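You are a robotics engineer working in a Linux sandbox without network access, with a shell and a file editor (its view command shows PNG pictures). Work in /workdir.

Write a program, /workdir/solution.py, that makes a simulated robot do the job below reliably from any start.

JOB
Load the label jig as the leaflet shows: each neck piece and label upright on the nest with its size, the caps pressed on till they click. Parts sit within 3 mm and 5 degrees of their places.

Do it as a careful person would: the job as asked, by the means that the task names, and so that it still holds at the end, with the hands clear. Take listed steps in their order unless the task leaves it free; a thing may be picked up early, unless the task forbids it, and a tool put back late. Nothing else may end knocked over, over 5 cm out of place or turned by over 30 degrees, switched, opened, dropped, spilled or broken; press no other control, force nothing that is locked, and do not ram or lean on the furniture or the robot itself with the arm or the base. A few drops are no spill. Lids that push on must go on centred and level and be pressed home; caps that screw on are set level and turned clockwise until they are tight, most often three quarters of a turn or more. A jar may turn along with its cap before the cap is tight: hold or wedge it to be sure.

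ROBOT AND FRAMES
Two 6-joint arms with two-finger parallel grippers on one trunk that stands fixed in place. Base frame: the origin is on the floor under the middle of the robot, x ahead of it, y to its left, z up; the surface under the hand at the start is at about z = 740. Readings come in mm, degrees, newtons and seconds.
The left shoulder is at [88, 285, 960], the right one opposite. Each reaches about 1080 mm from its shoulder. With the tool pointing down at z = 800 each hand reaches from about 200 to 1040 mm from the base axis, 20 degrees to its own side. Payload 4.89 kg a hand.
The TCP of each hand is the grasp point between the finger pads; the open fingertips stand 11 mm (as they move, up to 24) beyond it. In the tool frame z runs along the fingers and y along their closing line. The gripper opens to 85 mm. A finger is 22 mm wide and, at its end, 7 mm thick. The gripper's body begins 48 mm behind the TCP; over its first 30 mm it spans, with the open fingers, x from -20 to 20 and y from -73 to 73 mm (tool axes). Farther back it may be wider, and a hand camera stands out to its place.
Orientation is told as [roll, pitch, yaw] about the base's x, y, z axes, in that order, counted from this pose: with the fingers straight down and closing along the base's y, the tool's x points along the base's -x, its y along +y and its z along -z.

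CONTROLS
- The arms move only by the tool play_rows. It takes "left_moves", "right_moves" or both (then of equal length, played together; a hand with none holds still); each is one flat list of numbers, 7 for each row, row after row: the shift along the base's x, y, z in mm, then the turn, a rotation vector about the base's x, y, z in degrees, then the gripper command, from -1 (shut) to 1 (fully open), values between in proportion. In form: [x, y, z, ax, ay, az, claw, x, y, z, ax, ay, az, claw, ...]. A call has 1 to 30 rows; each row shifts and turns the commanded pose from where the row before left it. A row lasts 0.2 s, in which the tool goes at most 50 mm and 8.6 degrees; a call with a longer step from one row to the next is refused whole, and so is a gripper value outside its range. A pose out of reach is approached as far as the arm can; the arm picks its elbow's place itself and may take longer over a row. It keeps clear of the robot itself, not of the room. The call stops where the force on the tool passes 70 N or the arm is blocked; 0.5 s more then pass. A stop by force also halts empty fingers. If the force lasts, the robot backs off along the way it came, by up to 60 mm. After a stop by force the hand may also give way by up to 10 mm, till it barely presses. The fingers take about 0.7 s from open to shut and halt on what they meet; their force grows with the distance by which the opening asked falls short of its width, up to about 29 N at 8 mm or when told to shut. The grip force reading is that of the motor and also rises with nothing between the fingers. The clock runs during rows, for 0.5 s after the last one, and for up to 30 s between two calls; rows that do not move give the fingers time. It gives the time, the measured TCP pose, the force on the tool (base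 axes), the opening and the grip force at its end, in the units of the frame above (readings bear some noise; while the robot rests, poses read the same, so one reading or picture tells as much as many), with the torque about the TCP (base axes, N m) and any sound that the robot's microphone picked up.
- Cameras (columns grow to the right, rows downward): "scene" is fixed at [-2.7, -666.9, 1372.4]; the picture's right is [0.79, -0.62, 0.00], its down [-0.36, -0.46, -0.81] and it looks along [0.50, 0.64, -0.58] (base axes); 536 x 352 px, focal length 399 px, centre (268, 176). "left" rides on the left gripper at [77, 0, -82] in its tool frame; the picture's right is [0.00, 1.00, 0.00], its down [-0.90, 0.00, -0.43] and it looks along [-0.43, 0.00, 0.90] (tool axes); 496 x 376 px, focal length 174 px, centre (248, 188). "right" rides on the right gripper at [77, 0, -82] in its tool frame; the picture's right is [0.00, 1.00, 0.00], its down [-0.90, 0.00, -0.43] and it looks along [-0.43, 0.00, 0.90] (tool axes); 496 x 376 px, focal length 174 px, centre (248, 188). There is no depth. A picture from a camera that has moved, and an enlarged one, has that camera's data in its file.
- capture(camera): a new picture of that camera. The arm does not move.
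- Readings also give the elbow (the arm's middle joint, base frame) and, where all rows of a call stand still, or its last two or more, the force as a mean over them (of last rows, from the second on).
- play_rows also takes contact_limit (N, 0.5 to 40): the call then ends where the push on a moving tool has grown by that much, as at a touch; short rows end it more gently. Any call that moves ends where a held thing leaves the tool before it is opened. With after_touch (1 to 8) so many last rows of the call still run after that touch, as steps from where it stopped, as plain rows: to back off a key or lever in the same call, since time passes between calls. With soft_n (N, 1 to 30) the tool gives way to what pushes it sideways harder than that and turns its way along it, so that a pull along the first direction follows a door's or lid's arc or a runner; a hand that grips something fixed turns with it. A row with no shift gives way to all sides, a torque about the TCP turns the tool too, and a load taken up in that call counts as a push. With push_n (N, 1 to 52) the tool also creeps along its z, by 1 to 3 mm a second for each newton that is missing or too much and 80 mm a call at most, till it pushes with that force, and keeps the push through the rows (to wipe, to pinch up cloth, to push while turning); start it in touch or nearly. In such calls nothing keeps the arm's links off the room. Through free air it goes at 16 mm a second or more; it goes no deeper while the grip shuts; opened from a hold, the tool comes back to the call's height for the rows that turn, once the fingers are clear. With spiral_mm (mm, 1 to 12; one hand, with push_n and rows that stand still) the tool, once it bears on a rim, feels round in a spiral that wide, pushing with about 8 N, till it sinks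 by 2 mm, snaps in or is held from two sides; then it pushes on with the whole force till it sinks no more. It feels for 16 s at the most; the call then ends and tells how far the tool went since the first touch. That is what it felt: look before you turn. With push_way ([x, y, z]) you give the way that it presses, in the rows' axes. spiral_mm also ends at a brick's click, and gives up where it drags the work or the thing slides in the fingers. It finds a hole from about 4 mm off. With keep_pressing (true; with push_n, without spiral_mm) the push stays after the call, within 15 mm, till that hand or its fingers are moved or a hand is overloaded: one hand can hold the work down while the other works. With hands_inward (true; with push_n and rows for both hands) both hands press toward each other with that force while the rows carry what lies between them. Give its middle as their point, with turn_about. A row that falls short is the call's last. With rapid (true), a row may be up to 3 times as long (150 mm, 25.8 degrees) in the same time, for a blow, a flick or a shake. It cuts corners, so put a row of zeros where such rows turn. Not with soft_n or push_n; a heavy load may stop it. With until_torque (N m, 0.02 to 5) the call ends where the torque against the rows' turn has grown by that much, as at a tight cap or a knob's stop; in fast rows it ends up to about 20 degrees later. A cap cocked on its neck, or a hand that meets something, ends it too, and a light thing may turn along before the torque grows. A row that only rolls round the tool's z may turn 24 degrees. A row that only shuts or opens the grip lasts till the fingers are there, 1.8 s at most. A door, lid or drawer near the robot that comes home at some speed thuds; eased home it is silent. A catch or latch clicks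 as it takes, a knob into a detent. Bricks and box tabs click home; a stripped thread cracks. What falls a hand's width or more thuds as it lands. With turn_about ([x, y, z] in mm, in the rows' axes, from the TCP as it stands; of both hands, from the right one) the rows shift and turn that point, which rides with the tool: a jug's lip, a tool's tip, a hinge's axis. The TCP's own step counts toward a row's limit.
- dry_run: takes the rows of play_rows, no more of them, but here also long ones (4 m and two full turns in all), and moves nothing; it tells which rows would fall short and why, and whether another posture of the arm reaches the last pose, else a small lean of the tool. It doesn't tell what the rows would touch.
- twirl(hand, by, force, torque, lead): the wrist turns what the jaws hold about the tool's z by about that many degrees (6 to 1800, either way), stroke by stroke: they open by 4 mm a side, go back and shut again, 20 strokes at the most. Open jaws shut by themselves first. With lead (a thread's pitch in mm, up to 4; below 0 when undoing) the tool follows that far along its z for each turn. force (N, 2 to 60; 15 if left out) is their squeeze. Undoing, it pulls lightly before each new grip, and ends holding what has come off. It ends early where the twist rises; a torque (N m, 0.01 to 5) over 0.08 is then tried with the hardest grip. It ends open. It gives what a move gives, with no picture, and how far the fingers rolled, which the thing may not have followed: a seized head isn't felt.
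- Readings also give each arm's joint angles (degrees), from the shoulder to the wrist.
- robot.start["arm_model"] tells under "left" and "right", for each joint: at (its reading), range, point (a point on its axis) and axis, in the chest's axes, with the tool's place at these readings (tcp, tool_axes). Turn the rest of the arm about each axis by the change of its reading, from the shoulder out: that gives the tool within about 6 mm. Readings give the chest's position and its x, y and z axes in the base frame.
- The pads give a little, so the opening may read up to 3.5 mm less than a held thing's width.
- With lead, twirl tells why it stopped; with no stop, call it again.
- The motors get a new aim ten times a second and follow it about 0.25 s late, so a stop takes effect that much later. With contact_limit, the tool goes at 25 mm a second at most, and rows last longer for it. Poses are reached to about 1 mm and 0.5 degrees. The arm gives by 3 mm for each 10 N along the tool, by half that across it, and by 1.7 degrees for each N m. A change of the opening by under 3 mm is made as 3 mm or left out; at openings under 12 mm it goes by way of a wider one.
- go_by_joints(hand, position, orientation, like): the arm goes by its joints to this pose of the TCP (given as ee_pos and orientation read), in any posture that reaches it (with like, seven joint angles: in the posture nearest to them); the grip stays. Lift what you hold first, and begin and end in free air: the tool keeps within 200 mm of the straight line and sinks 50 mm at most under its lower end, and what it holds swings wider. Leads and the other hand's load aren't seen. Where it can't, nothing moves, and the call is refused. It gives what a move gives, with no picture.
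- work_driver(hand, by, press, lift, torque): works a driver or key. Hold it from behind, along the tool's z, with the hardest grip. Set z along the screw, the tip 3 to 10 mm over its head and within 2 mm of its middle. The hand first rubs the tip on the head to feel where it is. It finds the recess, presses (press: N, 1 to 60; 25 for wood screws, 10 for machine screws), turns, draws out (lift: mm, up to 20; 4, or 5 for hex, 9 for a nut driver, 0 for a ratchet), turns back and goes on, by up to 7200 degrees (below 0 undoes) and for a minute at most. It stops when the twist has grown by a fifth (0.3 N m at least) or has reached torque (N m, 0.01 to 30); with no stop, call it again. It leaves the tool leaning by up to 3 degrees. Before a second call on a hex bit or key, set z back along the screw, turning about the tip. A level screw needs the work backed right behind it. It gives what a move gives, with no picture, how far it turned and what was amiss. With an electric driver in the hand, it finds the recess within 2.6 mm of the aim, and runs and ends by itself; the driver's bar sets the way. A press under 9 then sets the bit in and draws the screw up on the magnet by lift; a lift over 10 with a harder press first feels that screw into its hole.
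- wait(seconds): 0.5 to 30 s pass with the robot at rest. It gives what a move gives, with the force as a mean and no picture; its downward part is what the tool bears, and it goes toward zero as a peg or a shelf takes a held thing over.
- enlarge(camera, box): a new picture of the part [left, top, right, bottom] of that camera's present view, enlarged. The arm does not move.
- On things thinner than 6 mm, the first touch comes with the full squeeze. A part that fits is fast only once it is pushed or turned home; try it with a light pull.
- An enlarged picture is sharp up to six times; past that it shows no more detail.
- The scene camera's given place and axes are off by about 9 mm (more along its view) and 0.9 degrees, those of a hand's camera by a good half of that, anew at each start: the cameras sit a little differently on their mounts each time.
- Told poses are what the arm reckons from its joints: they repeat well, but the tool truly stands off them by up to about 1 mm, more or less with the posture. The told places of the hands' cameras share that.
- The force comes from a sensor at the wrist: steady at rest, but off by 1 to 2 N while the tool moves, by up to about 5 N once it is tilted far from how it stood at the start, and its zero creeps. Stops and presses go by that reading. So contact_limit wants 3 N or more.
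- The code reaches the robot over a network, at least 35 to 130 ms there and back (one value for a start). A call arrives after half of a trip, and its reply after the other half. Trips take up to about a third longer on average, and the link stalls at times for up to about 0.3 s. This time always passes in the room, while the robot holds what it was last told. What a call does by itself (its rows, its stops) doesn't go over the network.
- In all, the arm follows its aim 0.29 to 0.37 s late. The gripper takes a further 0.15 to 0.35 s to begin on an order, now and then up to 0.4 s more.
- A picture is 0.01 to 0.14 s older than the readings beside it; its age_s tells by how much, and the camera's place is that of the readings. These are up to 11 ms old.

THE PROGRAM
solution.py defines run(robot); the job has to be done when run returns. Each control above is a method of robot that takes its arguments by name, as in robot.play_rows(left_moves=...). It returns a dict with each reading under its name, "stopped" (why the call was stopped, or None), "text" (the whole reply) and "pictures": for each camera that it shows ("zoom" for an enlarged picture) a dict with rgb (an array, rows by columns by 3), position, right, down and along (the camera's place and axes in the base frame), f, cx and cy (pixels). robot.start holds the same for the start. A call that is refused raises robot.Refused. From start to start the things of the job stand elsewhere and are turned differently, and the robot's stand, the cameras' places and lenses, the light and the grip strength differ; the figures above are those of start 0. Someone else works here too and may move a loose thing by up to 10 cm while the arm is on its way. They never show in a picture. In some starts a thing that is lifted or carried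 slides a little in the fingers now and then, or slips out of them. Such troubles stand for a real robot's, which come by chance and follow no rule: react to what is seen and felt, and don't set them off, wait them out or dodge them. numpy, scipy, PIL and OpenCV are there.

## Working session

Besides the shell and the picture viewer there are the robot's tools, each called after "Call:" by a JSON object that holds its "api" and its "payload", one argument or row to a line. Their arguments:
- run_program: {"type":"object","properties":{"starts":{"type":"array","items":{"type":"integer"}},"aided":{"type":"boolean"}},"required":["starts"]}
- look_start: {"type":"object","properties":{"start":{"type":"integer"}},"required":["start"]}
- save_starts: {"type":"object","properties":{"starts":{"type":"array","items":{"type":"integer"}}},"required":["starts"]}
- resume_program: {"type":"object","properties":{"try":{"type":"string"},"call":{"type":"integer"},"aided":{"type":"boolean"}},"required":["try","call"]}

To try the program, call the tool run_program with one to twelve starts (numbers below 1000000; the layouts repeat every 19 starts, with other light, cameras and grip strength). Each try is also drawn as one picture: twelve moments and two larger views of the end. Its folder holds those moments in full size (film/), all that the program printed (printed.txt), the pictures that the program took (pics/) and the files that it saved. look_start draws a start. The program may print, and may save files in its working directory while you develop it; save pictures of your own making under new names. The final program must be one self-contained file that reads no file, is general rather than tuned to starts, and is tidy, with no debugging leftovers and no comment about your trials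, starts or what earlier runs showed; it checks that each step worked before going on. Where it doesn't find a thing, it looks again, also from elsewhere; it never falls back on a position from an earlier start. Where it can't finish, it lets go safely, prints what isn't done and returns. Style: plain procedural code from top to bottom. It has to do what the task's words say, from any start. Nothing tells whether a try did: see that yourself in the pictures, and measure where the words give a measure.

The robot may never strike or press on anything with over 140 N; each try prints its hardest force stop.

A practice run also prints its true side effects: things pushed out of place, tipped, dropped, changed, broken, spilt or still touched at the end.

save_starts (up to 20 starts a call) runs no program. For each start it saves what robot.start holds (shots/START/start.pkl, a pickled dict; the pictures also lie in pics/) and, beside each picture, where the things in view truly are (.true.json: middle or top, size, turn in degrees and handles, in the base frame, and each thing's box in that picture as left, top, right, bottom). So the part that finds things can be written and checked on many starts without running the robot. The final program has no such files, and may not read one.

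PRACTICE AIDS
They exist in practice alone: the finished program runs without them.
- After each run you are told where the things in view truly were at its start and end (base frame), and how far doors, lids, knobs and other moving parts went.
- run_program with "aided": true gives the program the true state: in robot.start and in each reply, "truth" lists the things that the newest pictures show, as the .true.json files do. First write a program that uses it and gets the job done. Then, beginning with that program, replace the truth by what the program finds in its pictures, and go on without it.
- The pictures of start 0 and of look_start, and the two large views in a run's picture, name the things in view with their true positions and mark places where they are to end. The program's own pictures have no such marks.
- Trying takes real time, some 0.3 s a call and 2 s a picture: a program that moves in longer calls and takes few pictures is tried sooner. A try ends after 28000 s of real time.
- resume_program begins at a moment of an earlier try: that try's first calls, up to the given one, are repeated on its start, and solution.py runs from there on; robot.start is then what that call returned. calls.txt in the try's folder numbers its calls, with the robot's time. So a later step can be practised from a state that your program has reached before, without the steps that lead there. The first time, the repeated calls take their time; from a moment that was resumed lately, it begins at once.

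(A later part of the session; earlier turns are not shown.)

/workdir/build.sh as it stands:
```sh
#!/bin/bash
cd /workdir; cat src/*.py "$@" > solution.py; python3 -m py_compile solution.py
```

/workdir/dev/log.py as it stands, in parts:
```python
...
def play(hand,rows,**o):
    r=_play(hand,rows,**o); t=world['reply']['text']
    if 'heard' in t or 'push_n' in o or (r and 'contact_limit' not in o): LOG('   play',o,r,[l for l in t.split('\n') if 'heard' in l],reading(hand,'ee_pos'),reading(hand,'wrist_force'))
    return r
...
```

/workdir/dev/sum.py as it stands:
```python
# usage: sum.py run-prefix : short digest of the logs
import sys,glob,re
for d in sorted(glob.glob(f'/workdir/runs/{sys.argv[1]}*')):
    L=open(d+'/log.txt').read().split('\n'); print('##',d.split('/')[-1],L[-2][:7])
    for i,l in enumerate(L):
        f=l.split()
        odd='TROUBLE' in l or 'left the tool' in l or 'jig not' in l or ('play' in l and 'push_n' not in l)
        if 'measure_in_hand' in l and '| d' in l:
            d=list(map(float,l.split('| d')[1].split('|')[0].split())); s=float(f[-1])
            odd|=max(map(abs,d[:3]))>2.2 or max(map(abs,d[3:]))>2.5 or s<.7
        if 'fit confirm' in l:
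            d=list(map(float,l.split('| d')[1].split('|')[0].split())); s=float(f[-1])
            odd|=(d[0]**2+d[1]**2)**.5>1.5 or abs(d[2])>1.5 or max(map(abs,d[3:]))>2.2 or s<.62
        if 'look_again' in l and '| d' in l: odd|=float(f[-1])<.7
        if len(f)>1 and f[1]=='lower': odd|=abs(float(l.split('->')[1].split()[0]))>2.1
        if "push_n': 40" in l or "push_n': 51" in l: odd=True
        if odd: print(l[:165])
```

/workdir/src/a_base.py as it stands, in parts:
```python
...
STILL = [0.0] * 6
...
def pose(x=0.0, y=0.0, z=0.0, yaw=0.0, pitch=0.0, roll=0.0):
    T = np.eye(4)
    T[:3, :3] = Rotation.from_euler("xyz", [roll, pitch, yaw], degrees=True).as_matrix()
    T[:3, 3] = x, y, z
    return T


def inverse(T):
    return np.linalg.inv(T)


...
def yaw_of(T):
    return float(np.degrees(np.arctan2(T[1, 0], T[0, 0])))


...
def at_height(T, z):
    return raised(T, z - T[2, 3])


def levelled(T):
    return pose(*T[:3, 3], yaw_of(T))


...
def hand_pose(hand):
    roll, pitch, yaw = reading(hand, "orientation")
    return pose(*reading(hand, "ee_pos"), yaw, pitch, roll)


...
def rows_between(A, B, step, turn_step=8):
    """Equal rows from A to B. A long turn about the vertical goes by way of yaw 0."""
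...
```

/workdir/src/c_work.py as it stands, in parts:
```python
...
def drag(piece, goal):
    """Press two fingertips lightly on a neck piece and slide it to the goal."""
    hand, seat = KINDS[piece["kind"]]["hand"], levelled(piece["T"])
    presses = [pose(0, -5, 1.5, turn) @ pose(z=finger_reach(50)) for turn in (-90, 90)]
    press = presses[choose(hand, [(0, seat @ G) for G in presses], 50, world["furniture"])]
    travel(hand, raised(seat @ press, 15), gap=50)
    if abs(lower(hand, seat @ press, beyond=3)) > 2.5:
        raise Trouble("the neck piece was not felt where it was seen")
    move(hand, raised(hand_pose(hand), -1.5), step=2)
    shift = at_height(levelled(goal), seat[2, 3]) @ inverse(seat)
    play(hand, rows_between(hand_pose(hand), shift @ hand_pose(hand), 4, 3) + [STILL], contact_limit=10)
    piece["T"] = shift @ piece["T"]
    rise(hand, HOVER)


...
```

```bash
cd /workdir && python3 - <<'E'
s=open('src/c_work.py').read()
s=s.replace('''    shift = at_height(levelled(goal), seat[2, 3]) @ inverse(seat)
    play(hand, rows_between(hand_pose(hand), shift @ hand_pose(hand), 4, 3) + [STILL], contact_limit=10)
    piece["T"] = shift @ piece["T"]
''','''    way = inverse(seat) @ levelled(goal)
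    lag = pose(*way[:2, 3] / max(np.hypot(*way[:2, 3]), 1.5) * 1.1, 0, np.clip(yaw_of(way), -1.8, 1.8))
    end = seat @ at_height(way, 0) @ lag @ inverse(seat) @ hand_pose(hand)
    play(hand, rows_between(hand_pose(hand), end, 4, 3) + [STILL], contact_limit=10)
    piece["T"] = at_height(levelled(goal), seat[2, 3])
''')
open('src/c_work.py','w').write(s)
E
./build.sh dev/log.py
```

```text
(no output)
```

Call:
{"api": "run_program", "payload": {
  "starts": [12,16,17,18,20,22,23,25,26,27,33,34]
}}

```text
start 12: the program ran to its end; ended at 618 s after 630 calls; force stops 0; side effects: none; picture: runs/030_start12/film.png
truly, at the start (base frame, mm): label jig plate middle [545.0, -150.0, 757.0], turned -90.0 degrees; silicone pad middle [468.0, 214.0, 752.0], turned -90.0 degrees; small neck piece middle [635.0, 77.0, 756.0], turned -90.0 degrees; small neck label middle [485.0, -347.0, 755.0], turned -90.0 degrees; silicone pad middle [468.0, 76.0, 752.0], turned -90.0 degrees; medium neck piece middle [552.0, 77.0, 756.0], turned -90.0 degrees; medium neck label middle [625.0, -347.0, 755.0], turned -90.0 degrees; silicone pad middle [363.0, 261.0, 752.0], turned 163.0 degrees; large neck piece middle [635.0, 213.0, 756.0], turned -90.0 degrees; large neck label middle [415.0, -347.0, 755.0], turned -90.0 degrees; silicone pad middle [365.0, 131.0, 752.0], turned -93.0 degrees; extra large neck piece middle [552.0, 213.0, 756.0], turned -90.0 degrees; extra large neck label middle [555.0, -347.0, 755.0], turned -90.0 degrees; window guide middle [510.0, -475.0, 765.0], turned 0.0 degrees; window guide middle [510.0, -550.0, 765.0], turned 0.0 degrees; clamp cap middle [635.0, -412.0, 756.0], turned -96.0 degrees
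truly, at the end (base frame, mm): label jig plate middle [545.0, -150.0, 757.0], turned -90.0 degrees; silicone pad middle [597.0, -90.0, 756.0], turned -90.0 degrees; small neck piece middle [598.0, -90.0, 761.0], turned -90.0 degrees; small neck label middle [596.0, -90.0, 762.0], turned -90.0 degrees; silicone pad middle [597.0, -210.0, 756.0], turned -90.0 degrees; medium neck piece middle [598.0, -210.0, 761.0], turned -89.0 degrees; medium neck label middle [596.0, -211.0, 762.0], turned -90.0 degrees; silicone pad middle [507.0, -90.0, 756.0], turned 90.0 degrees; large neck piece middle [507.0, -88.0, 761.0], turned -93.0 degrees; large neck label middle [506.0, -90.0, 762.0], turned -90.0 degrees; silicone pad middle [507.0, -210.0, 756.0], turned -90.0 degrees; extra large neck piece middle [506.0, -210.0, 761.0], turned -89.0 degrees; extra large neck label middle [506.0, -210.0, 762.0], turned -91.0 degrees; window guide middle [596.0, -150.0, 772.0], turned -90.0 degrees; window guide middle [506.0, -150.0, 772.0], turned 90.0 degrees; clamp cap middle [506.0, -274.0, 775.0], turned -96.0 degrees
Trying again: a pad is not in the fingers.
Trying again: the left hand stopped on its way (stopped in row 7 (left hand): the held thing left the tool; the commanded pose is now the measured one).
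The jig is loaded.

start 16: the program ran to its end; ended at 547 s after 566 calls; force stops 0; side effects: none; picture: runs/030_start16/film.png
truly, at the start (base frame, mm): label jig plate middle [445.0, -100.0, 757.0], turned -90.0 degrees; silicone pad middle [368.0, 264.0, 752.0], turned -90.0 degrees; small neck piece middle [535.0, 127.0, 756.0], turned -90.0 degrees; small neck label middle [379.0, -294.0, 755.0], turned -90.0 degrees; silicone pad middle [368.0, 126.0, 752.0], turned -90.0 degrees; medium neck piece middle [452.0, 127.0, 756.0], turned -90.0 degrees; medium neck label middle [519.0, -294.0, 755.0], turned -90.0 degrees; large neck piece middle [535.0, 263.0, 756.0], turned -90.0 degrees; large neck label middle [309.0, -294.0, 755.0], turned -90.0 degrees; silicone pad middle [282.0, 126.0, 752.0], turned -90.0 degrees; extra large neck piece middle [452.0, 263.0, 756.0], turned -90.0 degrees; extra large neck label middle [449.0, -294.0, 755.0], turned -90.0 degrees; window guide middle [404.0, -422.0, 765.0], turned 0.0 degrees; window guide middle [403.0, -497.0, 765.0], turned 0.0 degrees; clamp cap middle [591.0, -392.0, 748.0], turned -122.0 degrees; clamp cap middle [395.0, -357.0, 756.0], turned 180.0 degrees
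truly, at the end (base frame, mm): label jig plate middle [445.0, -100.0, 757.0], turned -90.0 degrees; silicone pad middle [497.0, -40.0, 756.0], turned -90.0 degrees; small neck piece middle [498.0, -41.0, 761.0], turned -90.0 degrees; small neck label middle [498.0, -40.0, 762.0], turned -91.0 degrees; silicone pad middle [497.0, -160.0, 756.0], turned -90.0 degrees; medium neck piece middle [498.0, -159.0, 761.0], turned -90.0 degrees; medium neck label middle [496.0, -160.0, 762.0], turned -90.0 degrees; silicone pad middle [407.0, -39.0, 756.0], turned 90.0 degrees; large neck piece middle [407.0, -39.0, 761.0], turned -90.0 degrees; large neck label middle [407.0, -40.0, 762.0], turned -91.0 degrees; silicone pad middle [407.0, -159.0, 756.0], turned -90.0 degrees; extra large neck piece middle [407.0, -160.0, 761.0], turned -90.0 degrees; extra large neck label middle [407.0, -160.0, 762.0], turned -90.0 degrees; window guide middle [497.0, -100.0, 772.0], turned -90.0 degrees; window guide middle [406.0, -100.0, 772.0], turned -90.0 degrees; clamp cap middle [406.0, -224.0, 773.0], turned -122.0 degrees
The jig is loaded.

start 17: the program ran to its end; ended at 750 s after 847 calls; force stops 0; side effects: none; picture: runs/030_start17/film.png
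truly, at the start (base frame, mm): label jig plate middle [495.0, -50.0, 757.0], turned -90.0 degrees; silicone pad middle [418.0, 314.0, 752.0], turned -90.0 degrees; small neck piece middle [585.0, 177.0, 756.0], turned -90.0 degrees; small neck label middle [435.0, -247.0, 755.0], turned -90.0 degrees; silicone pad middle [418.0, 176.0, 752.0], turned -90.0 degrees; medium neck piece middle [502.0, 177.0, 756.0], turned -90.0 degrees; medium neck label middle [575.0, -247.0, 755.0], turned -90.0 degrees; silicone pad middle [313.0, 298.0, 752.0], turned -54.0 degrees; large neck piece middle [585.0, 313.0, 756.0], turned -90.0 degrees; large neck label middle [365.0, -247.0, 755.0], turned -90.0 degrees; silicone pad middle [314.0, 159.0, 752.0], turned -78.0 degrees; extra large neck piece middle [502.0, 313.0, 756.0], turned -90.0 degrees; extra large neck label middle [505.0, -247.0, 755.0], turned -90.0 degrees; window guide middle [460.0, -375.0, 765.0], turned 0.0 degrees; window guide middle [460.0, -450.0, 765.0], turned 0.0 degrees; clamp cap middle [595.0, -308.0, 756.0], turned -139.0 degrees
truly, at the end (base frame, mm): label jig plate middle [495.0, -50.0, 757.0], turned -90.0 degrees; silicone pad middle [548.0, 10.0, 756.0], turned -90.0 degrees; small neck piece middle [547.0, 10.0, 761.0], turned -90.0 degrees; small neck label middle [499.0, -92.0, 756.0], turned -88.0 degrees; silicone pad middle [547.0, -110.0, 756.0], turned -90.0 degrees; medium neck piece middle [546.0, -110.0, 761.0], turned -90.0 degrees; medium neck label middle [546.0, -110.0, 762.0], turned -91.0 degrees; silicone pad middle [457.0, 10.0, 756.0], turned -90.0 degrees; large neck piece middle [458.0, 10.0, 761.0], turned -90.0 degrees; large neck label middle [456.0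, 10.0, 762.0], turned -90.0 degrees; silicone pad middle [457.0, -110.0, 756.0], turned -90.0 degrees; extra large neck piece middle [457.0, -110.0, 761.0], turned -90.0 degrees; extra large neck label middle [457.0, -110.0, 762.0], turned -90.0 degrees; window guide middle [546.0, -51.0, 772.0], turned -90.0 degrees; window guide middle [456.0, -50.0, 772.0], turned -90.0 degrees; clamp cap middle [456.0, 74.0, 773.0], turned -138.0 degrees
Trying again: the neck piece does not sit true.
Trying again: the right hand stopped on its way (stopped in row 8 (right hand): the held thing left the tool; the commanded pose is now the measured one).
Trying again: the right hand finds no way to [505. -93. 775.].
Trying again: the right hand finds no way to [505. -93. 775.].
Trying again: the right hand finds no way to [505. -93. 775.].
Trying again: the right hand finds no way to [505. -93. 775.].
Trying again: the right hand finds no way to [506. -93. 775.].
Trying again: the right hand finds no way to [505. -93. 775.].
Trying again: the right hand finds no way to [506. -93. 775.].
Trying again: the right hand finds no way to [505. -93. 776.].
Trying again: the right hand finds no way to [505. -93. 775.].
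Trying again: the right hand finds no way to [506. -93. 775.].
Trying again: the right hand finds no way to [505. -93. 775.].
Trying again: the right hand finds no way to [506. -93. 775.].
Stopped: not every label could be loaded.
Not done: labels.

start 18: the program ran to its end; ended at 69 s after 85 calls; force stops 0; side effects: none; picture: runs/030_start18/film.png
truly, at the start (base frame, mm): label jig plate middle [445.0, -50.0, 757.0], turned -90.0 degrees; silicone pad middle [368.0, 314.0, 752.0], turned -90.0 degrees; small neck piece middle [535.0, 177.0, 756.0], turned -90.0 degrees; small neck label middle [385.0, -247.0, 755.0], turned -90.0 degrees; silicone pad middle [368.0, 176.0, 752.0], turned -90.0 degrees; medium neck piece middle [452.0, 177.0, 756.0], turned -90.0 degrees; medium neck label middle [525.0, -247.0, 755.0], turned -90.0 degrees; silicone pad middle [263.0, 273.0, 752.0], turned 19.0 degrees; large neck piece middle [535.0, 313.0, 756.0], turned -90.0 degrees; large neck label middle [315.0, -247.0, 755.0], turned -90.0 degrees; silicone pad middle [277.0, 158.0, 752.0], turned -87.0 degrees; extra large neck piece middle [452.0, 313.0, 756.0], turned -90.0 degrees; extra large neck label middle [455.0, -247.0, 755.0], turned -90.0 degrees; window guide middle [410.0, -375.0, 765.0], turned 0.0 degrees; window guide middle [410.0, -450.0, 765.0], turned 0.0 degrees; clamp cap middle [573.0, -340.0, 756.0], turned -64.0 degrees
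truly, at the end (base frame, mm): label jig plate middle [445.0, -50.0, 757.0], turned -90.0 degrees; silicone pad middle [368.0, 314.0, 752.0], turned -90.0 degrees; small neck piece middle [535.0, 177.0, 756.0], turned -90.0 degrees; small neck label middle [385.0, -247.0, 755.0], turned -90.0 degrees; silicone pad middle [368.0, 176.0, 752.0], turned -90.0 degrees; medium neck piece middle [452.0, 177.0, 756.0], turned -90.0 degrees; medium neck label middle [525.0, -247.0, 755.0], turned -90.0 degrees; silicone pad middle [263.0, 273.0, 752.0], turned 19.0 degrees; large neck piece middle [535.0, 313.0, 756.0], turned -90.0 degrees; large neck label middle [315.0, -247.0, 755.0], turned -90.0 degrees; silicone pad middle [277.0, 158.0, 752.0], turned -87.0 degrees; extra large neck piece middle [452.0, 313.0, 756.0], turned -90.0 degrees; extra large neck label middle [455.0, -247.0, 755.0], turned -90.0 degrees; window guide middle [410.0, -375.0, 765.0], turned 0.0 degrees; window guide middle [410.0, -450.0, 765.0], turned 0.0 degrees; clamp cap middle [573.0, -340.0, 756.0], turned -64.0 degrees
Stopped: the right tray was not found.
Not done: pads, neck pieces, guides, caps, labels.

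start 20: the program ran to its end; ended at 691 s after 675 calls; force stops 0; side effects: none; picture: runs/030_start20/film.png
truly, at the start (base frame, mm): label jig plate middle [545.0, -150.0, 757.0], turned -90.0 degrees; silicone pad middle [468.0, 214.0, 752.0], turned -90.0 degrees; small neck piece middle [635.0, 77.0, 756.0], turned -90.0 degrees; small neck label middle [485.0, -347.0, 755.0], turned -90.0 degrees; silicone pad middle [468.0, 76.0, 752.0], turned -90.0 degrees; medium neck piece middle [552.0, 77.0, 756.0], turned -90.0 degrees; medium neck label middle [625.0, -347.0, 755.0], turned -90.0 degrees; silicone pad middle [361.0, 249.0, 752.0], turned -87.0 degrees; large neck piece middle [635.0, 213.0, 756.0], turned -90.0 degrees; large neck label middle [415.0, -347.0, 755.0], turned -90.0 degrees; silicone pad middle [380.0, 27.0, 752.0], turned 114.0 degrees; extra large neck piece middle [552.0, 213.0, 756.0], turned -90.0 degrees; extra large neck label middle [555.0, -347.0, 755.0], turned -90.0 degrees; window guide middle [502.0, -464.0, 765.0], turned 177.0 degrees; window guide middle [510.0, -550.0, 765.0], turned 0.0 degrees; clamp cap middle [607.0, -411.0, 756.0], turned -18.0 degrees
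truly, at the end (base frame, mm): label jig plate middle [545.0, -150.0, 757.0], turned -90.0 degrees; silicone pad middle [596.0, -90.0, 756.0], turned -90.0 degrees; small neck piece middle [597.0, -90.0, 761.0], turned -90.0 degrees; small neck label middle [596.0, -91.0, 762.0], turned -91.0 degrees; silicone pad middle [597.0, -210.0, 756.0], turned -90.0 degrees; medium neck piece middle [597.0, -210.0, 761.0], turned -90.0 degrees; medium neck label middle [596.0, -210.0, 762.0], turned -91.0 degrees; silicone pad middle [507.0, -90.0, 756.0], turned -90.0 degrees; large neck piece middle [506.0, -90.0, 761.0], turned -90.0 degrees; large neck label middle [506.0, -90.0, 762.0], turned -90.0 degrees; silicone pad middle [507.0, -210.0, 756.0], turned 90.0 degrees; extra large neck piece middle [507.0, -210.0, 761.0], turned -91.0 degrees; extra large neck label middle [506.0, -210.0, 762.0], turned -90.0 degrees; window guide middle [596.0, -149.0, 772.0], turned 90.0 degrees; window guide middle [506.0, -150.0, 772.0], turned 90.0 degrees; clamp cap middle [506.0, -26.0, 773.0], turned -18.0 degrees
Trying again: the neck piece does not sit true.
Trying again: the neck piece does not sit true.
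Trying again: the neck piece does not sit true.
Trying again: a cap is not where it was.
The jig is loaded.

start 22: the program ran to its end; ended at 528 s after 546 calls; force stops 0; side effects: none; picture: runs/030_start22/film.png
truly, at the start (base frame, mm): label jig plate middle [445.0, 0.0, 757.0], turned -90.0 degrees; silicone pad middle [368.0, 364.0, 752.0], turned -90.0 degrees; small neck piece middle [535.0, 227.0, 756.0], turned -90.0 degrees; small neck label middle [373.0, -194.0, 755.0], turned -90.0 degrees; silicone pad middle [368.0, 226.0, 752.0], turned -90.0 degrees; medium neck piece middle [452.0, 227.0, 756.0], turned -90.0 degrees; medium neck label middle [513.0, -193.0, 755.0], turned -90.0 degrees; silicone pad middle [265.0, 428.0, 752.0], turned -85.0 degrees; large neck piece middle [535.0, 363.0, 756.0], turned -90.0 degrees; large neck label middle [303.0, -194.0, 755.0], turned -90.0 degrees; silicone pad middle [282.0, 226.0, 752.0], turned -90.0 degrees; extra large neck piece middle [452.0, 363.0, 756.0], turned -90.0 degrees; extra large neck label middle [443.0, -193.0, 755.0], turned -90.0 degrees; window guide middle [398.0, -322.0, 765.0], turned 0.0 degrees; window guide middle [399.0, -397.0, 765.0], turned 0.0 degrees; clamp cap middle [544.0, -259.0, 756.0], turned -166.0 degrees
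truly, at the end (base frame, mm): label jig plate middle [445.0, 0.0, 757.0], turned -90.0 degrees; silicone pad middle [497.0, 60.0, 756.0], turned -90.0 degrees; small neck piece middle [496.0, 60.0, 761.0], turned -90.0 degrees; small neck label middle [496.0, 60.0, 762.0], turned -90.0 degrees; silicone pad middle [497.0, -60.0, 756.0], turned -90.0 degrees; medium neck piece middle [498.0, -60.0, 761.0], turned -90.0 degrees; medium neck label middle [497.0, -60.0, 762.0], turned -90.0 degrees; silicone pad middle [408.0, 59.0, 756.0], turned -90.0 degrees; large neck piece middle [407.0, 60.0, 761.0], turned -91.0 degrees; large neck label middle [406.0, 59.0, 762.0], turned -90.0 degrees; silicone pad middle [407.0, -59.0, 756.0], turned -90.0 degrees; extra large neck piece middle [407.0, -60.0, 761.0], turned -90.0 degrees; extra large neck label middle [406.0, -60.0, 762.0], turned -89.0 degrees; window guide middle [496.0, -1.0, 772.0], turned -90.0 degrees; window guide middle [406.0, 1.0, 772.0], turned 90.0 degrees; clamp cap middle [406.0, -124.0, 773.0], turned -166.0 degrees
The jig is loaded.

start 23: the program ran to its end; ended at 540 s after 578 calls; force stops 0; side effects: none; picture: runs/030_start23/film.png
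truly, at the start (base frame, mm): label jig plate middle [495.0, -100.0, 757.0], turned -90.0 degrees; silicone pad middle [418.0, 264.0, 752.0], turned -90.0 degrees; small neck piece middle [585.0, 127.0, 756.0], turned -90.0 degrees; small neck label middle [435.0, -297.0, 755.0], turned -90.0 degrees; silicone pad middle [418.0, 126.0, 752.0], turned -90.0 degrees; medium neck piece middle [502.0, 127.0, 756.0], turned -90.0 degrees; medium neck label middle [575.0, -297.0, 755.0], turned -90.0 degrees; silicone pad middle [332.0, 264.0, 752.0], turned -90.0 degrees; large neck piece middle [585.0, 263.0, 756.0], turned -90.0 degrees; large neck label middle [365.0, -297.0, 755.0], turned -90.0 degrees; silicone pad middle [332.0, 126.0, 752.0], turned -90.0 degrees; extra large neck piece middle [502.0, 263.0, 756.0], turned -90.0 degrees; extra large neck label middle [505.0, -297.0, 755.0], turned -90.0 degrees; window guide middle [460.0, -425.0, 765.0], turned 0.0 degrees; window guide middle [460.0, -500.0, 765.0], turned 0.0 degrees; clamp cap middle [623.0, -343.0, 756.0], turned -10.0 degrees
truly, at the end (base frame, mm): label jig plate middle [495.0, -100.0, 757.0], turned -90.0 degrees; silicone pad middle [547.0, -40.0, 756.0], turned -90.0 degrees; small neck piece middle [547.0, -40.0, 761.0], turned -90.0 degrees; small neck label middle [546.0, -40.0, 762.0], turned -89.0 degrees; silicone pad middle [547.0, -160.0, 756.0], turned -90.0 degrees; medium neck piece middle [546.0, -160.0, 761.0], turned -90.0 degrees; medium neck label middle [546.0, -160.0, 762.0], turned -89.0 degrees; silicone pad middle [457.0, -39.0, 756.0], turned -90.0 degrees; large neck piece middle [456.0, -39.0, 761.0], turned -90.0 degrees; large neck label middle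 [456.0, -41.0, 762.0], turned -90.0 degrees; silicone pad middle [457.0, -160.0, 756.0], turned -90.0 degrees; extra large neck piece middle [456.0, -160.0, 761.0], turned -91.0 degrees; extra large neck label middle [457.0, -160.0, 762.0], turned -88.0 degrees; window guide middle [546.0, -99.0, 772.0], turned 90.0 degrees; window guide middle [456.0, -100.0, 772.0], turned 90.0 degrees; clamp cap middle [456.0, -224.0, 773.0], turned -10.0 degrees
Trying again: a cap is not where it was.
The jig is loaded.

start 25: the program ran to its end; ended at 622 s after 645 calls; force stops 0; side effects: none; picture: runs/030_start25/film.png
truly, at the start (base frame, mm): label jig plate middle [495.0, 50.0, 757.0], turned -90.0 degrees; silicone pad middle [418.0, 414.0, 752.0], turned -90.0 degrees; small neck piece middle [585.0, 277.0, 756.0], turned -90.0 degrees; small neck label middle [435.0, -147.0, 755.0], turned -90.0 degrees; silicone pad middle [418.0, 276.0, 752.0], turned -90.0 degrees; medium neck piece middle [502.0, 277.0, 756.0], turned -90.0 degrees; medium neck label middle [575.0, -147.0, 755.0], turned -90.0 degrees; silicone pad middle [311.0, 473.0, 752.0], turned -65.0 degrees; large neck piece middle [585.0, 413.0, 756.0], turned -90.0 degrees; large neck label middle [365.0, -147.0, 755.0], turned -90.0 degrees; silicone pad middle [305.0, 312.0, 752.0], turned -169.0 degrees; extra large neck piece middle [502.0, 413.0, 756.0], turned -90.0 degrees; extra large neck label middle [505.0, -147.0, 755.0], turned -90.0 degrees; window guide middle [460.0, -275.0, 765.0], turned 0.0 degrees; window guide middle [460.0, -350.0, 765.0], turned 0.0 degrees; clamp cap middle [602.0, -223.0, 756.0], turned 106.0 degrees
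truly, at the end (base frame, mm): label jig plate middle [467.0, 39.0, 757.0], turned -89.0 degrees; silicone pad middle [517.0, 101.0, 756.0], turned -88.0 degrees; small neck piece middle [517.0, 101.0, 761.0], turned -89.0 degrees; small neck label middle [517.0, 101.0, 762.0], turned -88.0 degrees; silicone pad middle [520.0, -20.0, 756.0], turned -89.0 degrees; medium neck piece middle [519.0, -20.0, 761.0], turned -89.0 degrees; medium neck label middle [520.0, -19.0, 762.0], turned -88.0 degrees; silicone pad middle [427.0, 99.0, 756.0], turned -89.0 degrees; large neck piece middle [427.0, 99.0, 761.0], turned -89.0 degrees; large neck label middle [427.0, 98.0, 762.0], turned -89.0 degrees; silicone pad middle [430.0, -21.0, 756.0], turned -89.0 degrees; extra large neck piece middle [430.0, -22.0, 761.0], turned -89.0 degrees; extra large neck label middle [430.0, -21.0, 762.0], turned -89.0 degrees; window guide middle [517.0, 40.0, 772.0], turned -89.0 degrees; window guide middle [428.0, 39.0, 772.0], turned -89.0 degrees; clamp cap middle [430.0, -86.0, 773.0], turned 107.0 degrees
Trying again: the right camera sees too little of the jig.
Trying again: the neck piece does not sit true.
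The jig is loaded.

start 26: the program ran to its end; ended at 720 s after 703 calls; force stops 0; side effects: none; picture: runs/030_start26/film.png
truly, at the start (base frame, mm): label jig plate middle [545.0, -100.0, 757.0], turned -90.0 degrees; silicone pad middle [468.0, 264.0, 752.0], turned -90.0 degrees; small neck piece middle [635.0, 127.0, 756.0], turned -90.0 degrees; small neck label middle [485.0, -297.0, 755.0], turned -90.0 degrees; silicone pad middle [468.0, 126.0, 752.0], turned -90.0 degrees; medium neck piece middle [552.0, 127.0, 756.0], turned -90.0 degrees; medium neck label middle [625.0, -297.0, 755.0], turned -90.0 degrees; silicone pad middle [358.0, 284.0, 752.0], turned 30.0 degrees; large neck piece middle [635.0, 263.0, 756.0], turned -90.0 degrees; large neck label middle [415.0, -297.0, 755.0], turned -90.0 degrees; silicone pad middle [382.0, 126.0, 752.0], turned -90.0 degrees; extra large neck piece middle [552.0, 263.0, 756.0], turned -90.0 degrees; extra large neck label middle [555.0, -297.0, 755.0], turned -90.0 degrees; window guide middle [510.0, -425.0, 765.0], turned 0.0 degrees; window guide middle [510.0, -500.0, 765.0], turned 0.0 degrees; clamp cap middle [685.0, -397.0, 748.0], turned -8.0 degrees
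truly, at the end (base frame, mm): label jig plate middle [545.0, -100.0, 757.0], turned -90.0 degrees; silicone pad middle [597.0, -40.0, 756.0], turned -90.0 degrees; small neck piece middle [597.0, -40.0, 761.0], turned -90.0 degrees; small neck label middle [597.0, -40.0, 762.0], turned -90.0 degrees; silicone pad middle [597.0, -160.0, 756.0], turned -90.0 degrees; medium neck piece middle [597.0, -161.0, 761.0], turned -90.0 degrees; medium neck label middle [596.0, -160.0, 762.0], turned -90.0 degrees; silicone pad middle [507.0, -40.0, 756.0], turned 90.0 degrees; large neck piece middle [507.0, -40.0, 761.0], turned -90.0 degrees; large neck label middle [505.0, -40.0, 762.0], turned -90.0 degrees; silicone pad middle [507.0, -159.0, 756.0], turned -90.0 degrees; extra large neck piece middle [507.0, -160.0, 761.0], turned -90.0 degrees; extra large neck label middle [507.0, -159.0, 762.0], turned -90.0 degrees; window guide middle [596.0, -100.0, 772.0], turned 90.0 degrees; window guide middle [506.0, -100.0, 772.0], turned 90.0 degrees; clamp cap middle [506.0, -224.0, 773.0], turned -8.0 degrees
Trying again: a pad is not in the fingers.
The jig is loaded.

start 27: the program ran to its end; ended at 812 s after 1012 calls; force stops 0; side effects: none; picture: runs/030_start27/film.png
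truly, at the start (base frame, mm): label jig plate middle [445.0, -50.0, 757.0], turned -90.0 degrees; silicone pad middle [368.0, 314.0, 752.0], turned -90.0 degrees; small neck piece middle [535.0, 177.0, 756.0], turned -90.0 degrees; small neck label middle [385.0, -247.0, 755.0], turned -90.0 degrees; silicone pad middle [368.0, 176.0, 752.0], turned -90.0 degrees; medium neck piece middle [452.0, 177.0, 756.0], turned -90.0 degrees; medium neck label middle [525.0, -247.0, 755.0], turned -90.0 degrees; silicone pad middle [264.0, 353.0, 752.0], turned 12.0 degrees; large neck piece middle [535.0, 313.0, 756.0], turned -90.0 degrees; large neck label middle [315.0, -247.0, 755.0], turned -90.0 degrees; silicone pad middle [267.0, 122.0, 752.0], turned 177.0 degrees; extra large neck piece middle [452.0, 313.0, 756.0], turned -90.0 degrees; extra large neck label middle [455.0, -247.0, 755.0], turned -90.0 degrees; window guide middle [410.0, -375.0, 765.0], turned 0.0 degrees; window guide middle [410.0, -450.0, 765.0], turned 0.0 degrees; clamp cap middle [574.0, -238.0, 756.0], turned -100.0 degrees
truly, at the end (base frame, mm): label jig plate middle [445.0, -50.0, 757.0], turned -90.0 degrees; silicone pad middle [497.0, 10.0, 756.0], turned -90.0 degrees; small neck piece middle [498.0, 11.0, 761.0], turned -90.0 degrees; small neck label middle [497.0, 10.0, 762.0], turned -88.0 degrees; silicone pad middle [498.0, -110.0, 756.0], turned -90.0 degrees; medium neck piece middle [497.0, -110.0, 761.0], turned -90.0 degrees; medium neck label middle [496.0, -111.0, 762.0], turned -90.0 degrees; silicone pad middle [407.0, 11.0, 756.0], turned 90.0 degrees; large neck piece middle [408.0, 9.0, 761.0], turned -90.0 degrees; large neck label middle [329.0, -176.0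, 740.0], turned -87.0 degrees; silicone pad middle [407.0, -109.0, 756.0], turned 90.0 degrees; extra large neck piece middle [406.0, -110.0, 761.0], turned -90.0 degrees; extra large neck label middle [406.0, -110.0, 762.0], turned -89.0 degrees; window guide middle [496.0, -51.0, 772.0], turned 90.0 degrees; window guide middle [407.0, -51.0, 772.0], turned -90.0 degrees; clamp cap middle [406.0, 74.0, 773.0], turned -100.0 degrees
Trying again: the neck piece does not sit true.
Trying again: the neck piece does not sit true.
Trying again: the right hand finds no way to [ 525. -246.  771.].
Trying again: the right hand stopped on its way (stopped in row 5 (right hand): the held thing left the tool; the commanded pose is now the measured one).
Trying again: the right hand finds no way to [ 330. -176.  760.].
Trying again: the right hand finds no way to [ 330. -176.  760.].
Trying again: the right hand finds no way to [ 330. -176.  760.].
Trying again: the right hand finds no way to [ 330. -176.  760.].
Trying again: the right hand finds no way to [ 330. -175.  760.].
Trying again: the right hand finds no way to [ 330. -176.  760.].
Trying again: the right hand finds no way to [ 330. -176.  760.].
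Trying again: the right hand finds no way to [ 330. -176.  760.].
Trying again: the right hand finds no way to [ 330. -175.  760.].
Trying again: the right hand finds no way to [ 330. -175.  760.].
Trying again: the right hand finds no way to [ 330. -175.  760.].
Stopped: not every label could be loaded.
Not done: labels.

start 33: the program ran to its end; ended at 733 s after 689 calls; force stops 0; side effects: none; picture: runs/030_start33/film.png
truly, at the start (base frame, mm): label jig plate middle [595.0, 50.0, 757.0], turned -90.0 degrees; silicone pad middle [518.0, 414.0, 752.0], turned -90.0 degrees; small neck piece middle [685.0, 277.0, 756.0], turned -90.0 degrees; small neck label middle [535.0, -147.0, 755.0], turned -90.0 degrees; silicone pad middle [518.0, 276.0, 752.0], turned -90.0 degrees; medium neck piece middle [602.0, 277.0, 756.0], turned -90.0 degrees; medium neck label middle [675.0, -147.0, 755.0], turned -90.0 degrees; silicone pad middle [403.0, 439.0, 752.0], turned 89.0 degrees; large neck piece middle [685.0, 413.0, 756.0], turned -90.0 degrees; large neck label middle [465.0, -147.0, 755.0], turned -90.0 degrees; silicone pad middle [387.0, 259.0, 750.0], turned -84.0 degrees; extra large neck piece middle [602.0, 413.0, 756.0], turned -90.0 degrees; extra large neck label middle [605.0, -147.0, 755.0], turned -90.0 degrees; window guide middle [560.0, -275.0, 765.0], turned 0.0 degrees; window guide middle [560.0, -350.0, 765.0], turned 0.0 degrees; clamp cap middle [716.0, -229.0, 756.0], turned -111.0 degrees
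truly, at the end (base frame, mm): label jig plate middle [595.0, 50.0, 757.0], turned -90.0 degrees; silicone pad middle [647.0, 110.0, 756.0], turned -90.0 degrees; small neck piece middle [647.0, 109.0, 761.0], turned -90.0 degrees; small neck label middle [647.0, 109.0, 762.0], turned -90.0 degrees; silicone pad middle [648.0, -10.0, 756.0], turned -90.0 degrees; medium neck piece middle [647.0, -10.0, 761.0], turned -90.0 degrees; medium neck label middle [647.0, -11.0, 762.0], turned -90.0 degrees; silicone pad middle [557.0, 110.0, 756.0], turned 90.0 degrees; large neck piece middle [557.0, 110.0, 761.0], turned -90.0 degrees; large neck label middle [555.0, 110.0, 762.0], turned -90.0 degrees; silicone pad middle [557.0, -11.0, 756.0], turned -90.0 degrees; extra large neck piece middle [558.0, -10.0, 761.0], turned -90.0 degrees; extra large neck label middle [555.0, -11.0, 762.0], turned -90.0 degrees; window guide middle [646.0, 50.0, 772.0], turned -90.0 degrees; window guide middle [556.0, 49.0, 772.0], turned -90.0 degrees; clamp cap middle [556.0, -74.0, 773.0], turned -111.0 degrees
Trying again: a label is not in the fingers.
The jig is loaded.

start 34: the program ran to its end; ended at 995 s after 1057 calls; force stops 0; side effects: none; picture: runs/030_start34/film.png
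truly, at the start (base frame, mm): label jig plate middle [445.0, 0.0, 757.0], turned -90.0 degrees; silicone pad middle [368.0, 364.0, 752.0], turned -90.0 degrees; small neck piece middle [535.0, 227.0, 756.0], turned -90.0 degrees; small neck label middle [385.0, -197.0, 755.0], turned -90.0 degrees; silicone pad middle [368.0, 226.0, 752.0], turned -90.0 degrees; medium neck piece middle [452.0, 227.0, 756.0], turned -90.0 degrees; medium neck label middle [525.0, -197.0, 755.0], turned -90.0 degrees; silicone pad middle [249.0, 378.0, 752.0], turned 65.0 degrees; large neck piece middle [535.0, 363.0, 756.0], turned -90.0 degrees; large neck label middle [315.0, -197.0, 755.0], turned -90.0 degrees; silicone pad middle [255.0, 244.0, 752.0], turned 135.0 degrees; extra large neck piece middle [452.0, 363.0, 756.0], turned -90.0 degrees; extra large neck label middle [455.0, -197.0, 755.0], turned -90.0 degrees; window guide middle [410.0, -325.0, 765.0], turned 0.0 degrees; window guide middle [410.0, -400.0, 765.0], turned 0.0 degrees; clamp cap middle [596.0, -268.0, 749.0], turned 93.0 degrees
truly, at the end (base frame, mm): label jig plate middle [416.0, -8.0, 757.0], turned -90.0 degrees; silicone pad middle [469.0, 51.0, 756.0], turned -90.0 degrees; small neck piece middle [468.0, 51.0, 761.0], turned -91.0 degrees; small neck label middle [467.0, 52.0, 762.0], turned -92.0 degrees; silicone pad middle [378.0, -68.0, 756.0], turned -90.0 degrees; medium neck piece middle [466.0, -69.0, 761.0], turned -91.0 degrees; medium neck label middle [460.0, -68.0, 764.0], turned -91.0 degrees; silicone pad middle [378.0, 52.0, 756.0], turned 90.0 degrees; large neck piece middle [377.0, 52.0, 761.0], turned -91.0 degrees; large neck label middle [377.0, 52.0, 762.0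], turned -91.0 degrees; silicone pad middle [467.0, -68.0, 756.0], turned 90.0 degrees; extra large neck piece middle [377.0, -68.0, 761.0], turned -90.0 degrees; extra large neck label middle [416.0, -93.0, 757.0], turned -87.0 degrees; window guide middle [467.0, -7.0, 772.0], turned 90.0 degrees; window guide middle [377.0, -8.0, 772.0], turned 90.0 degrees; clamp cap middle [376.0, -132.0, 773.0], turned 137.0 degrees
Trying again: the right camera sees too little of the jig.
Trying again: the left hand stopped on its way (stopped in row 8 (left hand): the held thing left the tool; the commanded pose is now the measured one).
Trying again: the neck piece does not sit true.
Trying again: the neck piece does not sit true.
Trying again: the right hand stopped on its way (stopped in row 7 (right hand): the held thing left the tool; the commanded pose is now the measured one).
Trying again: the right hand finds no way to [422. -93. 776.].
Trying again: the right hand finds no way to [422. -93. 776.].
Trying again: the right hand stopped on its way (stopped in row 7 (right hand): the held thing left the tool; the commanded pose is now the measured one).
Trying again: the right hand finds no way to [462. -68. 784.].
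Trying again: the right hand finds no way to [462. -68. 784.].
Trying again: the right hand finds no way to [462. -68. 784.].
Trying again: the right hand finds no way to [462. -68. 784.].
Trying again: the right hand finds no way to [422. -93. 776.].
Trying again: the right hand finds no way to [422. -93. 776.].
Trying again: the right hand finds no way to [462. -68. 784.].
Trying again: the right hand finds no way to [462. -68. 784.].
Trying again: the right hand finds no way to [422. -93. 776.].
Stopped: not every label could be loaded.
Not done: labels.
```

```bash
cd /workdir
python3 dev/sum.py 030 | grep -v "finds no way" | cut -c1-150 | head -150
```

```text
## 030_start12  617.9 
  94.8    lower 52.3 -59.9 22.0 89.9 0.1 -0.0 -> 6.9 err -0.2 0.4 6.9 -0.0 0.1 0.1 [1.1, -0.4, 1.5] [0.03, 0.23, 0.01] stopped in row 13 (left hand):
  94.8 TROUBLE put a pad is not in the fingers
 189.3    play {} stopped in row 7 (left hand): the held thing left the tool; the commanded pose is now the measured one [] [434.2, 85.8, 826.4] [0.9,
 189.3 TROUBLE put the left hand stopped on its way (stopped in row 7 (left hand): the held thing left the tool; the commanded pose is now the measure
 323.3    fit confirm [99] neck piece L | -37.7 61.5 8.6 -92.7 0.2 -0.1 | d -1.5 0.3 0.6 -2.7 0.2 -0.1 | s 0.93
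 327.2    fit confirm [104] neck piece L | -38.0 61.7 8.6 -92.7 0.0 -0.3 | d -1.7 -0.0 0.6 -2.7 0.0 -0.3 | s 0.93
 488.3    play {} None ['heard: snap'] [505.4, -274.3, 799.8] [0.1, 0.5, 0.8]
## 030_start16  547.2 
 110.1    lower -38.3 -59.5 22.6 89.9 -0.6 -0.1 -> 2.4 err -0.3 -1.0 2.4 -0.2 0.4 -0.0 [-0.3, 1.3, -0.4] [-0.06, -0.08, 0.04] stopped in row 14 (left 
 153.4    fit measure_in_hand [47] pad None | -38.5 58.9 27.7 90.0 2.9 0.0 | d -0.8 0.5 -2.4 0.0 3.1 0.1 | s 0.98
 291.2    fit measure_in_hand [84] guide None | -38.0 1.3 39.7 88.9 2.6 -0.2 | d 1.6 -1.0 0.1 -1.0 2.8 0.1 | s 0.91
 294.8    lower -39.3 -2.3 40.2 -89.2 0.3 0.0 -> 6.5 err -1.0 0.4 6.5 0.1 -1.0 -0.0 [0.6, -0.1, 1.6] [-0.17, 0.08, 0.02] stopped in row 14 (right hand
 500.1    fit confirm [144] label S | 52.7 60.4 9.4 -90.9 0.1 0.0 | d -0.4 1.7 -0.1 -0.9 0.1 0.0 | s 1.00
 542.4    fit confirm [154] label S | 52.8 60.2 9.5 -90.9 0.2 -0.2 | d -0.2 1.8 0.0 -0.9 0.2 -0.2 | s 1.00
## 030_start17  749.9 
 148.4    lower -38.1 60.0 21.8 -90.2 0.3 -0.3 -> 2.6 err 0.0 -0.4 2.6 0.4 -0.2 0.0 [0.1, 1.0, -1.5] [-0.03, 0.01, 0.0] stopped in row 15 (left hand):
 199.7    fit confirm [61] neck piece S | 50.2 60.0 8.2 -90.4 -0.3 -0.2 | d 0.0 -1.8 0.2 -0.4 -0.3 -0.2 | s 0.98
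 244.4    fit confirm [73] neck piece S | 50.0 59.8 8.6 -90.4 -0.1 0.4 | d 0.2 -2.0 0.6 -0.4 -0.1 0.4 | s 0.99
 244.4 TROUBLE confirm the neck piece does not sit true
 307.0    fit confirm [91] guide None | 51.7 -0.7 9.4 -89.9 0.1 0.0 | d 0.7 0.7 -0.1 0.1 0.1 0.0 | s 0.59
 369.2    lower -45.8 -351.8 23.8 60.0 -33.0 -0.0 -> -2.2 err -1.8 -1.1 -1.5 0.1 -0.0 -0.1 [1.2, -2.4, 1.6] [0.24, 0.11, 0.13] stopped in row 19 (righ
 531.3    lower -45.8 -351.8 23.8 60.0 -33.0 -0.0 -> -2.5 err -1.7 0.2 -1.9 0.0 -0.0 0.0 [0.3, -1.9, 0.8] [0.22, 0.04, 0.1] stopped in row 20 (right h
 599.9    play {} stopped in row 8 (right hand): the held thing left the tool; the commanded pose is now the measured one [] [530.6, -27.4, 826.4] [0.
 599.9 TROUBLE put the right hand stopped on its way (stopped in row 8 (right hand): the held thing left the tool; the commanded pose is now the measu
## 030_start18   69.2 
  66.2 TROUBLE locate_tray the right tray was not found
## 030_start20  691.1 
 125.7    lower -38.2 -60.8 23.3 -90.0 0.2 -0.0 -> 2.7 err 0.3 -0.3 2.7 0.1 0.5 0.1 [0.6, 1.3, -0.4] [-0.03, 0.07, -0.02] stopped in row 14 (left hand
 129.5    lower -38.0 -61.1 23.0 -90.0 0.3 -0.4 -> 2.3 err -0.0 0.8 2.3 0.1 0.0 0.1 [-0.1, -0.3, 0.3] [0.02, 0.0, 0.01] stopped in row 8 (left hand): 
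 133.2    lower -37.1 -61.1 23.0 -90.0 0.3 -0.4 -> 3.2 err -0.7 0.8 3.2 0.1 -0.4 -0.3 [-0.5, -0.3, -0.4] [-0.01, 0.07, 0.02] stopped in row 8 (left ha
 213.1    fit confirm [58] neck piece M | 49.7 -60.2 8.2 -89.8 -0.1 -0.2 | d 0.2 -2.3 0.2 0.2 -0.1 -0.2 | s 0.94
 213.1 TROUBLE confirm the neck piece does not sit true
 258.3    fit confirm [68] neck piece S | 56.0 60.6 8.3 -90.6 -0.4 0.1 | d -0.6 4.0 0.3 -0.6 -0.4 0.1 | s 0.97
 258.3 TROUBLE confirm the neck piece does not sit true
 306.1    fit confirm [79] neck piece XL | -33.5 -59.2 8.5 -89.5 0.2 -0.1 | d -0.8 4.5 0.5 0.5 0.2 -0.1 | s 0.97
 306.1 TROUBLE confirm the neck piece does not sit true
 355.7    fit confirm [90] neck piece L | -39.3 60.8 8.2 -90.1 -0.1 0.1 | d -0.8 -1.3 0.2 -0.1 -0.1 0.1 | s 0.93
 369.3    fit look_again [99] guide None | -43.1 -313.8 2.2 -2.7 -0.3 -0.4 | d -0.4 0.2 -0.8 -0.0 0.3 -0.1 | s 0.67
 460.9    play {'push_n': 40} None ['heard: snap'] [596.9, -27.3, 805.2] [-9.5, -5.7, 38.5]
 476.0    fit look_again [130] cap None | 62.1 -260.8 -4.0 -0.0 -0.2 -0.1 | d -0.0 0.0 -0.0 -0.0 0.0 0.0 | s 0.00
 476.0 TROUBLE take a cap is not where it was
## 030_start22  528.3 
 142.9    jig not confirmed 45
 160.7    fit confirm [51] pad None | -37.9 -58.4 -0.3 -89.7 -1.6 0.9 | d -1.6 0.1 -0.3 0.3 -1.6 0.9 | s 0.95
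## 030_start23  539.8 
 144.8    lower -38.1 60.0 22.9 90.0 -0.1 0.0 -> 2.2 err -0.5 -0.8 2.2 -0.4 -0.2 0.1 [0.3, 0.8, -0.6] [-0.08, 0.05, 0.02] stopped in row 14 (left hand
 407.9    fit look_again [126] cap None | -130.0 -266.3 -4.0 -0.0 0.2 -0.4 | d 0.0 0.0 0.0 -0.0 -0.0 -0.0 | s 0.00
 407.9 TROUBLE take a cap is not where it was
## 030_start25  622.0 
 137.3    lower -37.7 -57.1 23.8 90.0 9.7 0.1 -> 2.7 err -0.9 -0.9 2.6 0.1 -0.0 -0.2 [0.2, 1.7, -0.3] [-0.1, 0.03, 0.01] stopped in row 13 (left hand)
 209.8    fit confirm [67] neck piece M | 53.7 -60.0 8.1 -89.7 0.2 0.1 | d -0.0 1.7 0.1 0.3 0.2 0.1 | s 0.97
 273.8    fit confirm [82] neck piece M | 53.9 -59.5 8.2 -89.8 0.0 0.0 | d -0.5 1.9 0.2 0.2 0.0 0.0 | s 0.94
 273.8 TROUBLE confirm the neck piece does not sit true
## 030_start26  720.3 
  97.8    lower 51.8 -61.6 23.4 90.1 -0.7 -0.2 -> 2.2 err 0.3 0.2 2.2 -0.2 0.3 0.1 [0.7, 0.6, 0.6] [-0.04, 0.04, 0.03] stopped in row 13 (left hand):
 113.5 TROUBLE take a pad is not in the fingers
 179.4    lower 52.1 60.0 23.1 90.0 0.1 -0.1 -> 2.3 err 0.1 -0.2 2.3 0.0 0.0 -0.0 [-0.4, 1.0, 0.2] [-0.01, -0.07, 0.03] stopped in row 15 (left hand):
 218.7    fit confirm [70] pad None | -38.0 -58.2 1.1 -89.6 -1.2 0.8 | d -1.8 -0.0 1.1 0.4 -1.2 0.8 | s 0.91
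 460.6    fit look_again [135] cap None | -39.9 -342.2 13.9 180.0 0.4 -1.5 | d -0.2 0.3 0.7 -0.0 -0.4 1.4 | s 0.55
## 030_start27  811.6 
 155.1    fit confirm [50] pad None | -38.3 -58.2 1.0 -89.8 -1.7 0.6 | d -1.8 -0.3 1.0 0.2 -1.7 0.6 | s 0.85
 176.3    fit confirm [56] neck piece M | 47.3 -59.2 8.6 -89.3 -0.3 -0.0 | d -0.8 -4.7 0.6 0.7 -0.3 -0.0 | s 0.94
 176.3 TROUBLE confirm the neck piece does not sit true
 246.6    fit confirm [74] neck piece XL | -43.3 -59.4 8.3 -88.4 0.0 0.4 | d -0.6 -5.3 0.3 1.6 0.0 0.4 | s 0.91
 246.6 TROUBLE confirm the neck piece does not sit true
 282.1    fit measure_in_hand [84] neck piece L | -38.6 54.3 41.7 -86.4 -0.0 -0.2 | d 5.9 0.0 0.5 3.7 0.1 -0.1 | s 0.89
 472.7    fit look_again [143] cap None | -39.4 -342.6 13.4 -179.9 -0.3 -0.9 | d -0.2 0.2 1.1 -0.0 0.3 0.6 | s 0.65
 674.2    fit measure_in_hand [181] label S | 52.1 61.3 46.9 -90.8 -0.1 -1.0 | d -1.0 0.6 0.1 -0.8 -0.2 -1.1 | s 0.59
 729.3    play {} stopped in row 5 (right hand): the held thing left the tool; the commanded pose is now the measured one [] [360.5, -118.0, 825.9] [-
 729.3 TROUBLE put the right hand stopped on its way (stopped in row 5 (right hand): the held thing left the tool; the commanded pose is now the measu
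## 030_start33  732.7 
 514.4    fit look_again [141] cap None | -39.3 -342.1 13.8 179.9 0.1 -1.9 | d -0.1 0.0 0.6 0.0 -0.1 1.3 | s 0.54
 639.6    lower 50.4 60.1 36.7 -88.9 -0.3 0.7 -> 8.6 err 0.5 0.6 8.6 -0.2 0.1 -0.3 [0.3, 0.2, 0.1] [-0.02, 0.01, 0.02] stopped in row 9 (right hand):
 639.6 TROUBLE put a label is not in the fingers
## 030_start34  994.5 
 130.1    play {} stopped in row 8 (left hand): the held thing left the tool; the commanded pose is now the measured one [] [462.2, -47.5, 825.8] [0.0
 130.1 TROUBLE put the left hand stopped on its way (stopped in row 8 (left hand): the held thing left the tool; the commanded pose is now the measure
 255.5    fit measure_in_hand [78] pad None | -38.3 60.1 27.0 90.0 -4.4 -0.2 | d 0.2 -0.0 -2.5 0.0 -4.5 -0.0 | s 0.53
 304.2    fit measure_in_hand [91] neck piece XL | -35.9 -54.0 40.9 -93.2 0.4 0.6 | d -6.7 1.5 0.0 -3.1 0.5 0.6 | s 1.00
 312.9    fit confirm [92] neck piece XL | -37.4 -53.9 8.0 -93.5 -0.3 0.2 | d -6.1 0.6 0.0 -3.5 -0.3 0.2 | s 0.98
 312.9 TROUBLE confirm the neck piece does not sit true
 331.4    fit confirm [96] neck piece XL | -36.9 -56.8 8.2 -90.5 0.0 -0.1 | d -3.2 1.1 0.2 -0.5 0.0 -0.1 | s 1.00
 331.4 TROUBLE confirm the neck piece does not sit true
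 529.2    fit look_again [160] cap None | -10.0 -335.3 12.6 -179.8 -0.3 -1.0 | d 0.5 0.3 0.4 0.0 -0.4 0.3 | s 0.59
 578.3    lower -15.3 -345.3 23.8 60.4 -33.0 0.0 -> 5.6 err 2.4 -0.5 5.1 -0.2 -0.1 0.2 [1.1, -0.9, -0.7] [0.18, 0.11, 0.15] 
 835.0    play {} stopped in row 7 (right hand): the held thing left the tool; the commanded pose is now the measured one [] [375.7, -67.8, 819.4] [-0
 835.0 TROUBLE put the right hand stopped on its way (stopped in row 7 (right hand): the held thing left the tool; the commanded pose is now the measu
 910.5    play {} stopped in row 7 (right hand): the held thing left the tool; the commanded pose is now the measured one [] [466.2, -68.2, 818.7] [0.
 910.5 TROUBLE put the right hand stopped on its way (stopped in row 7 (right hand): the held thing left the tool; the commanded pose is now the measu
```

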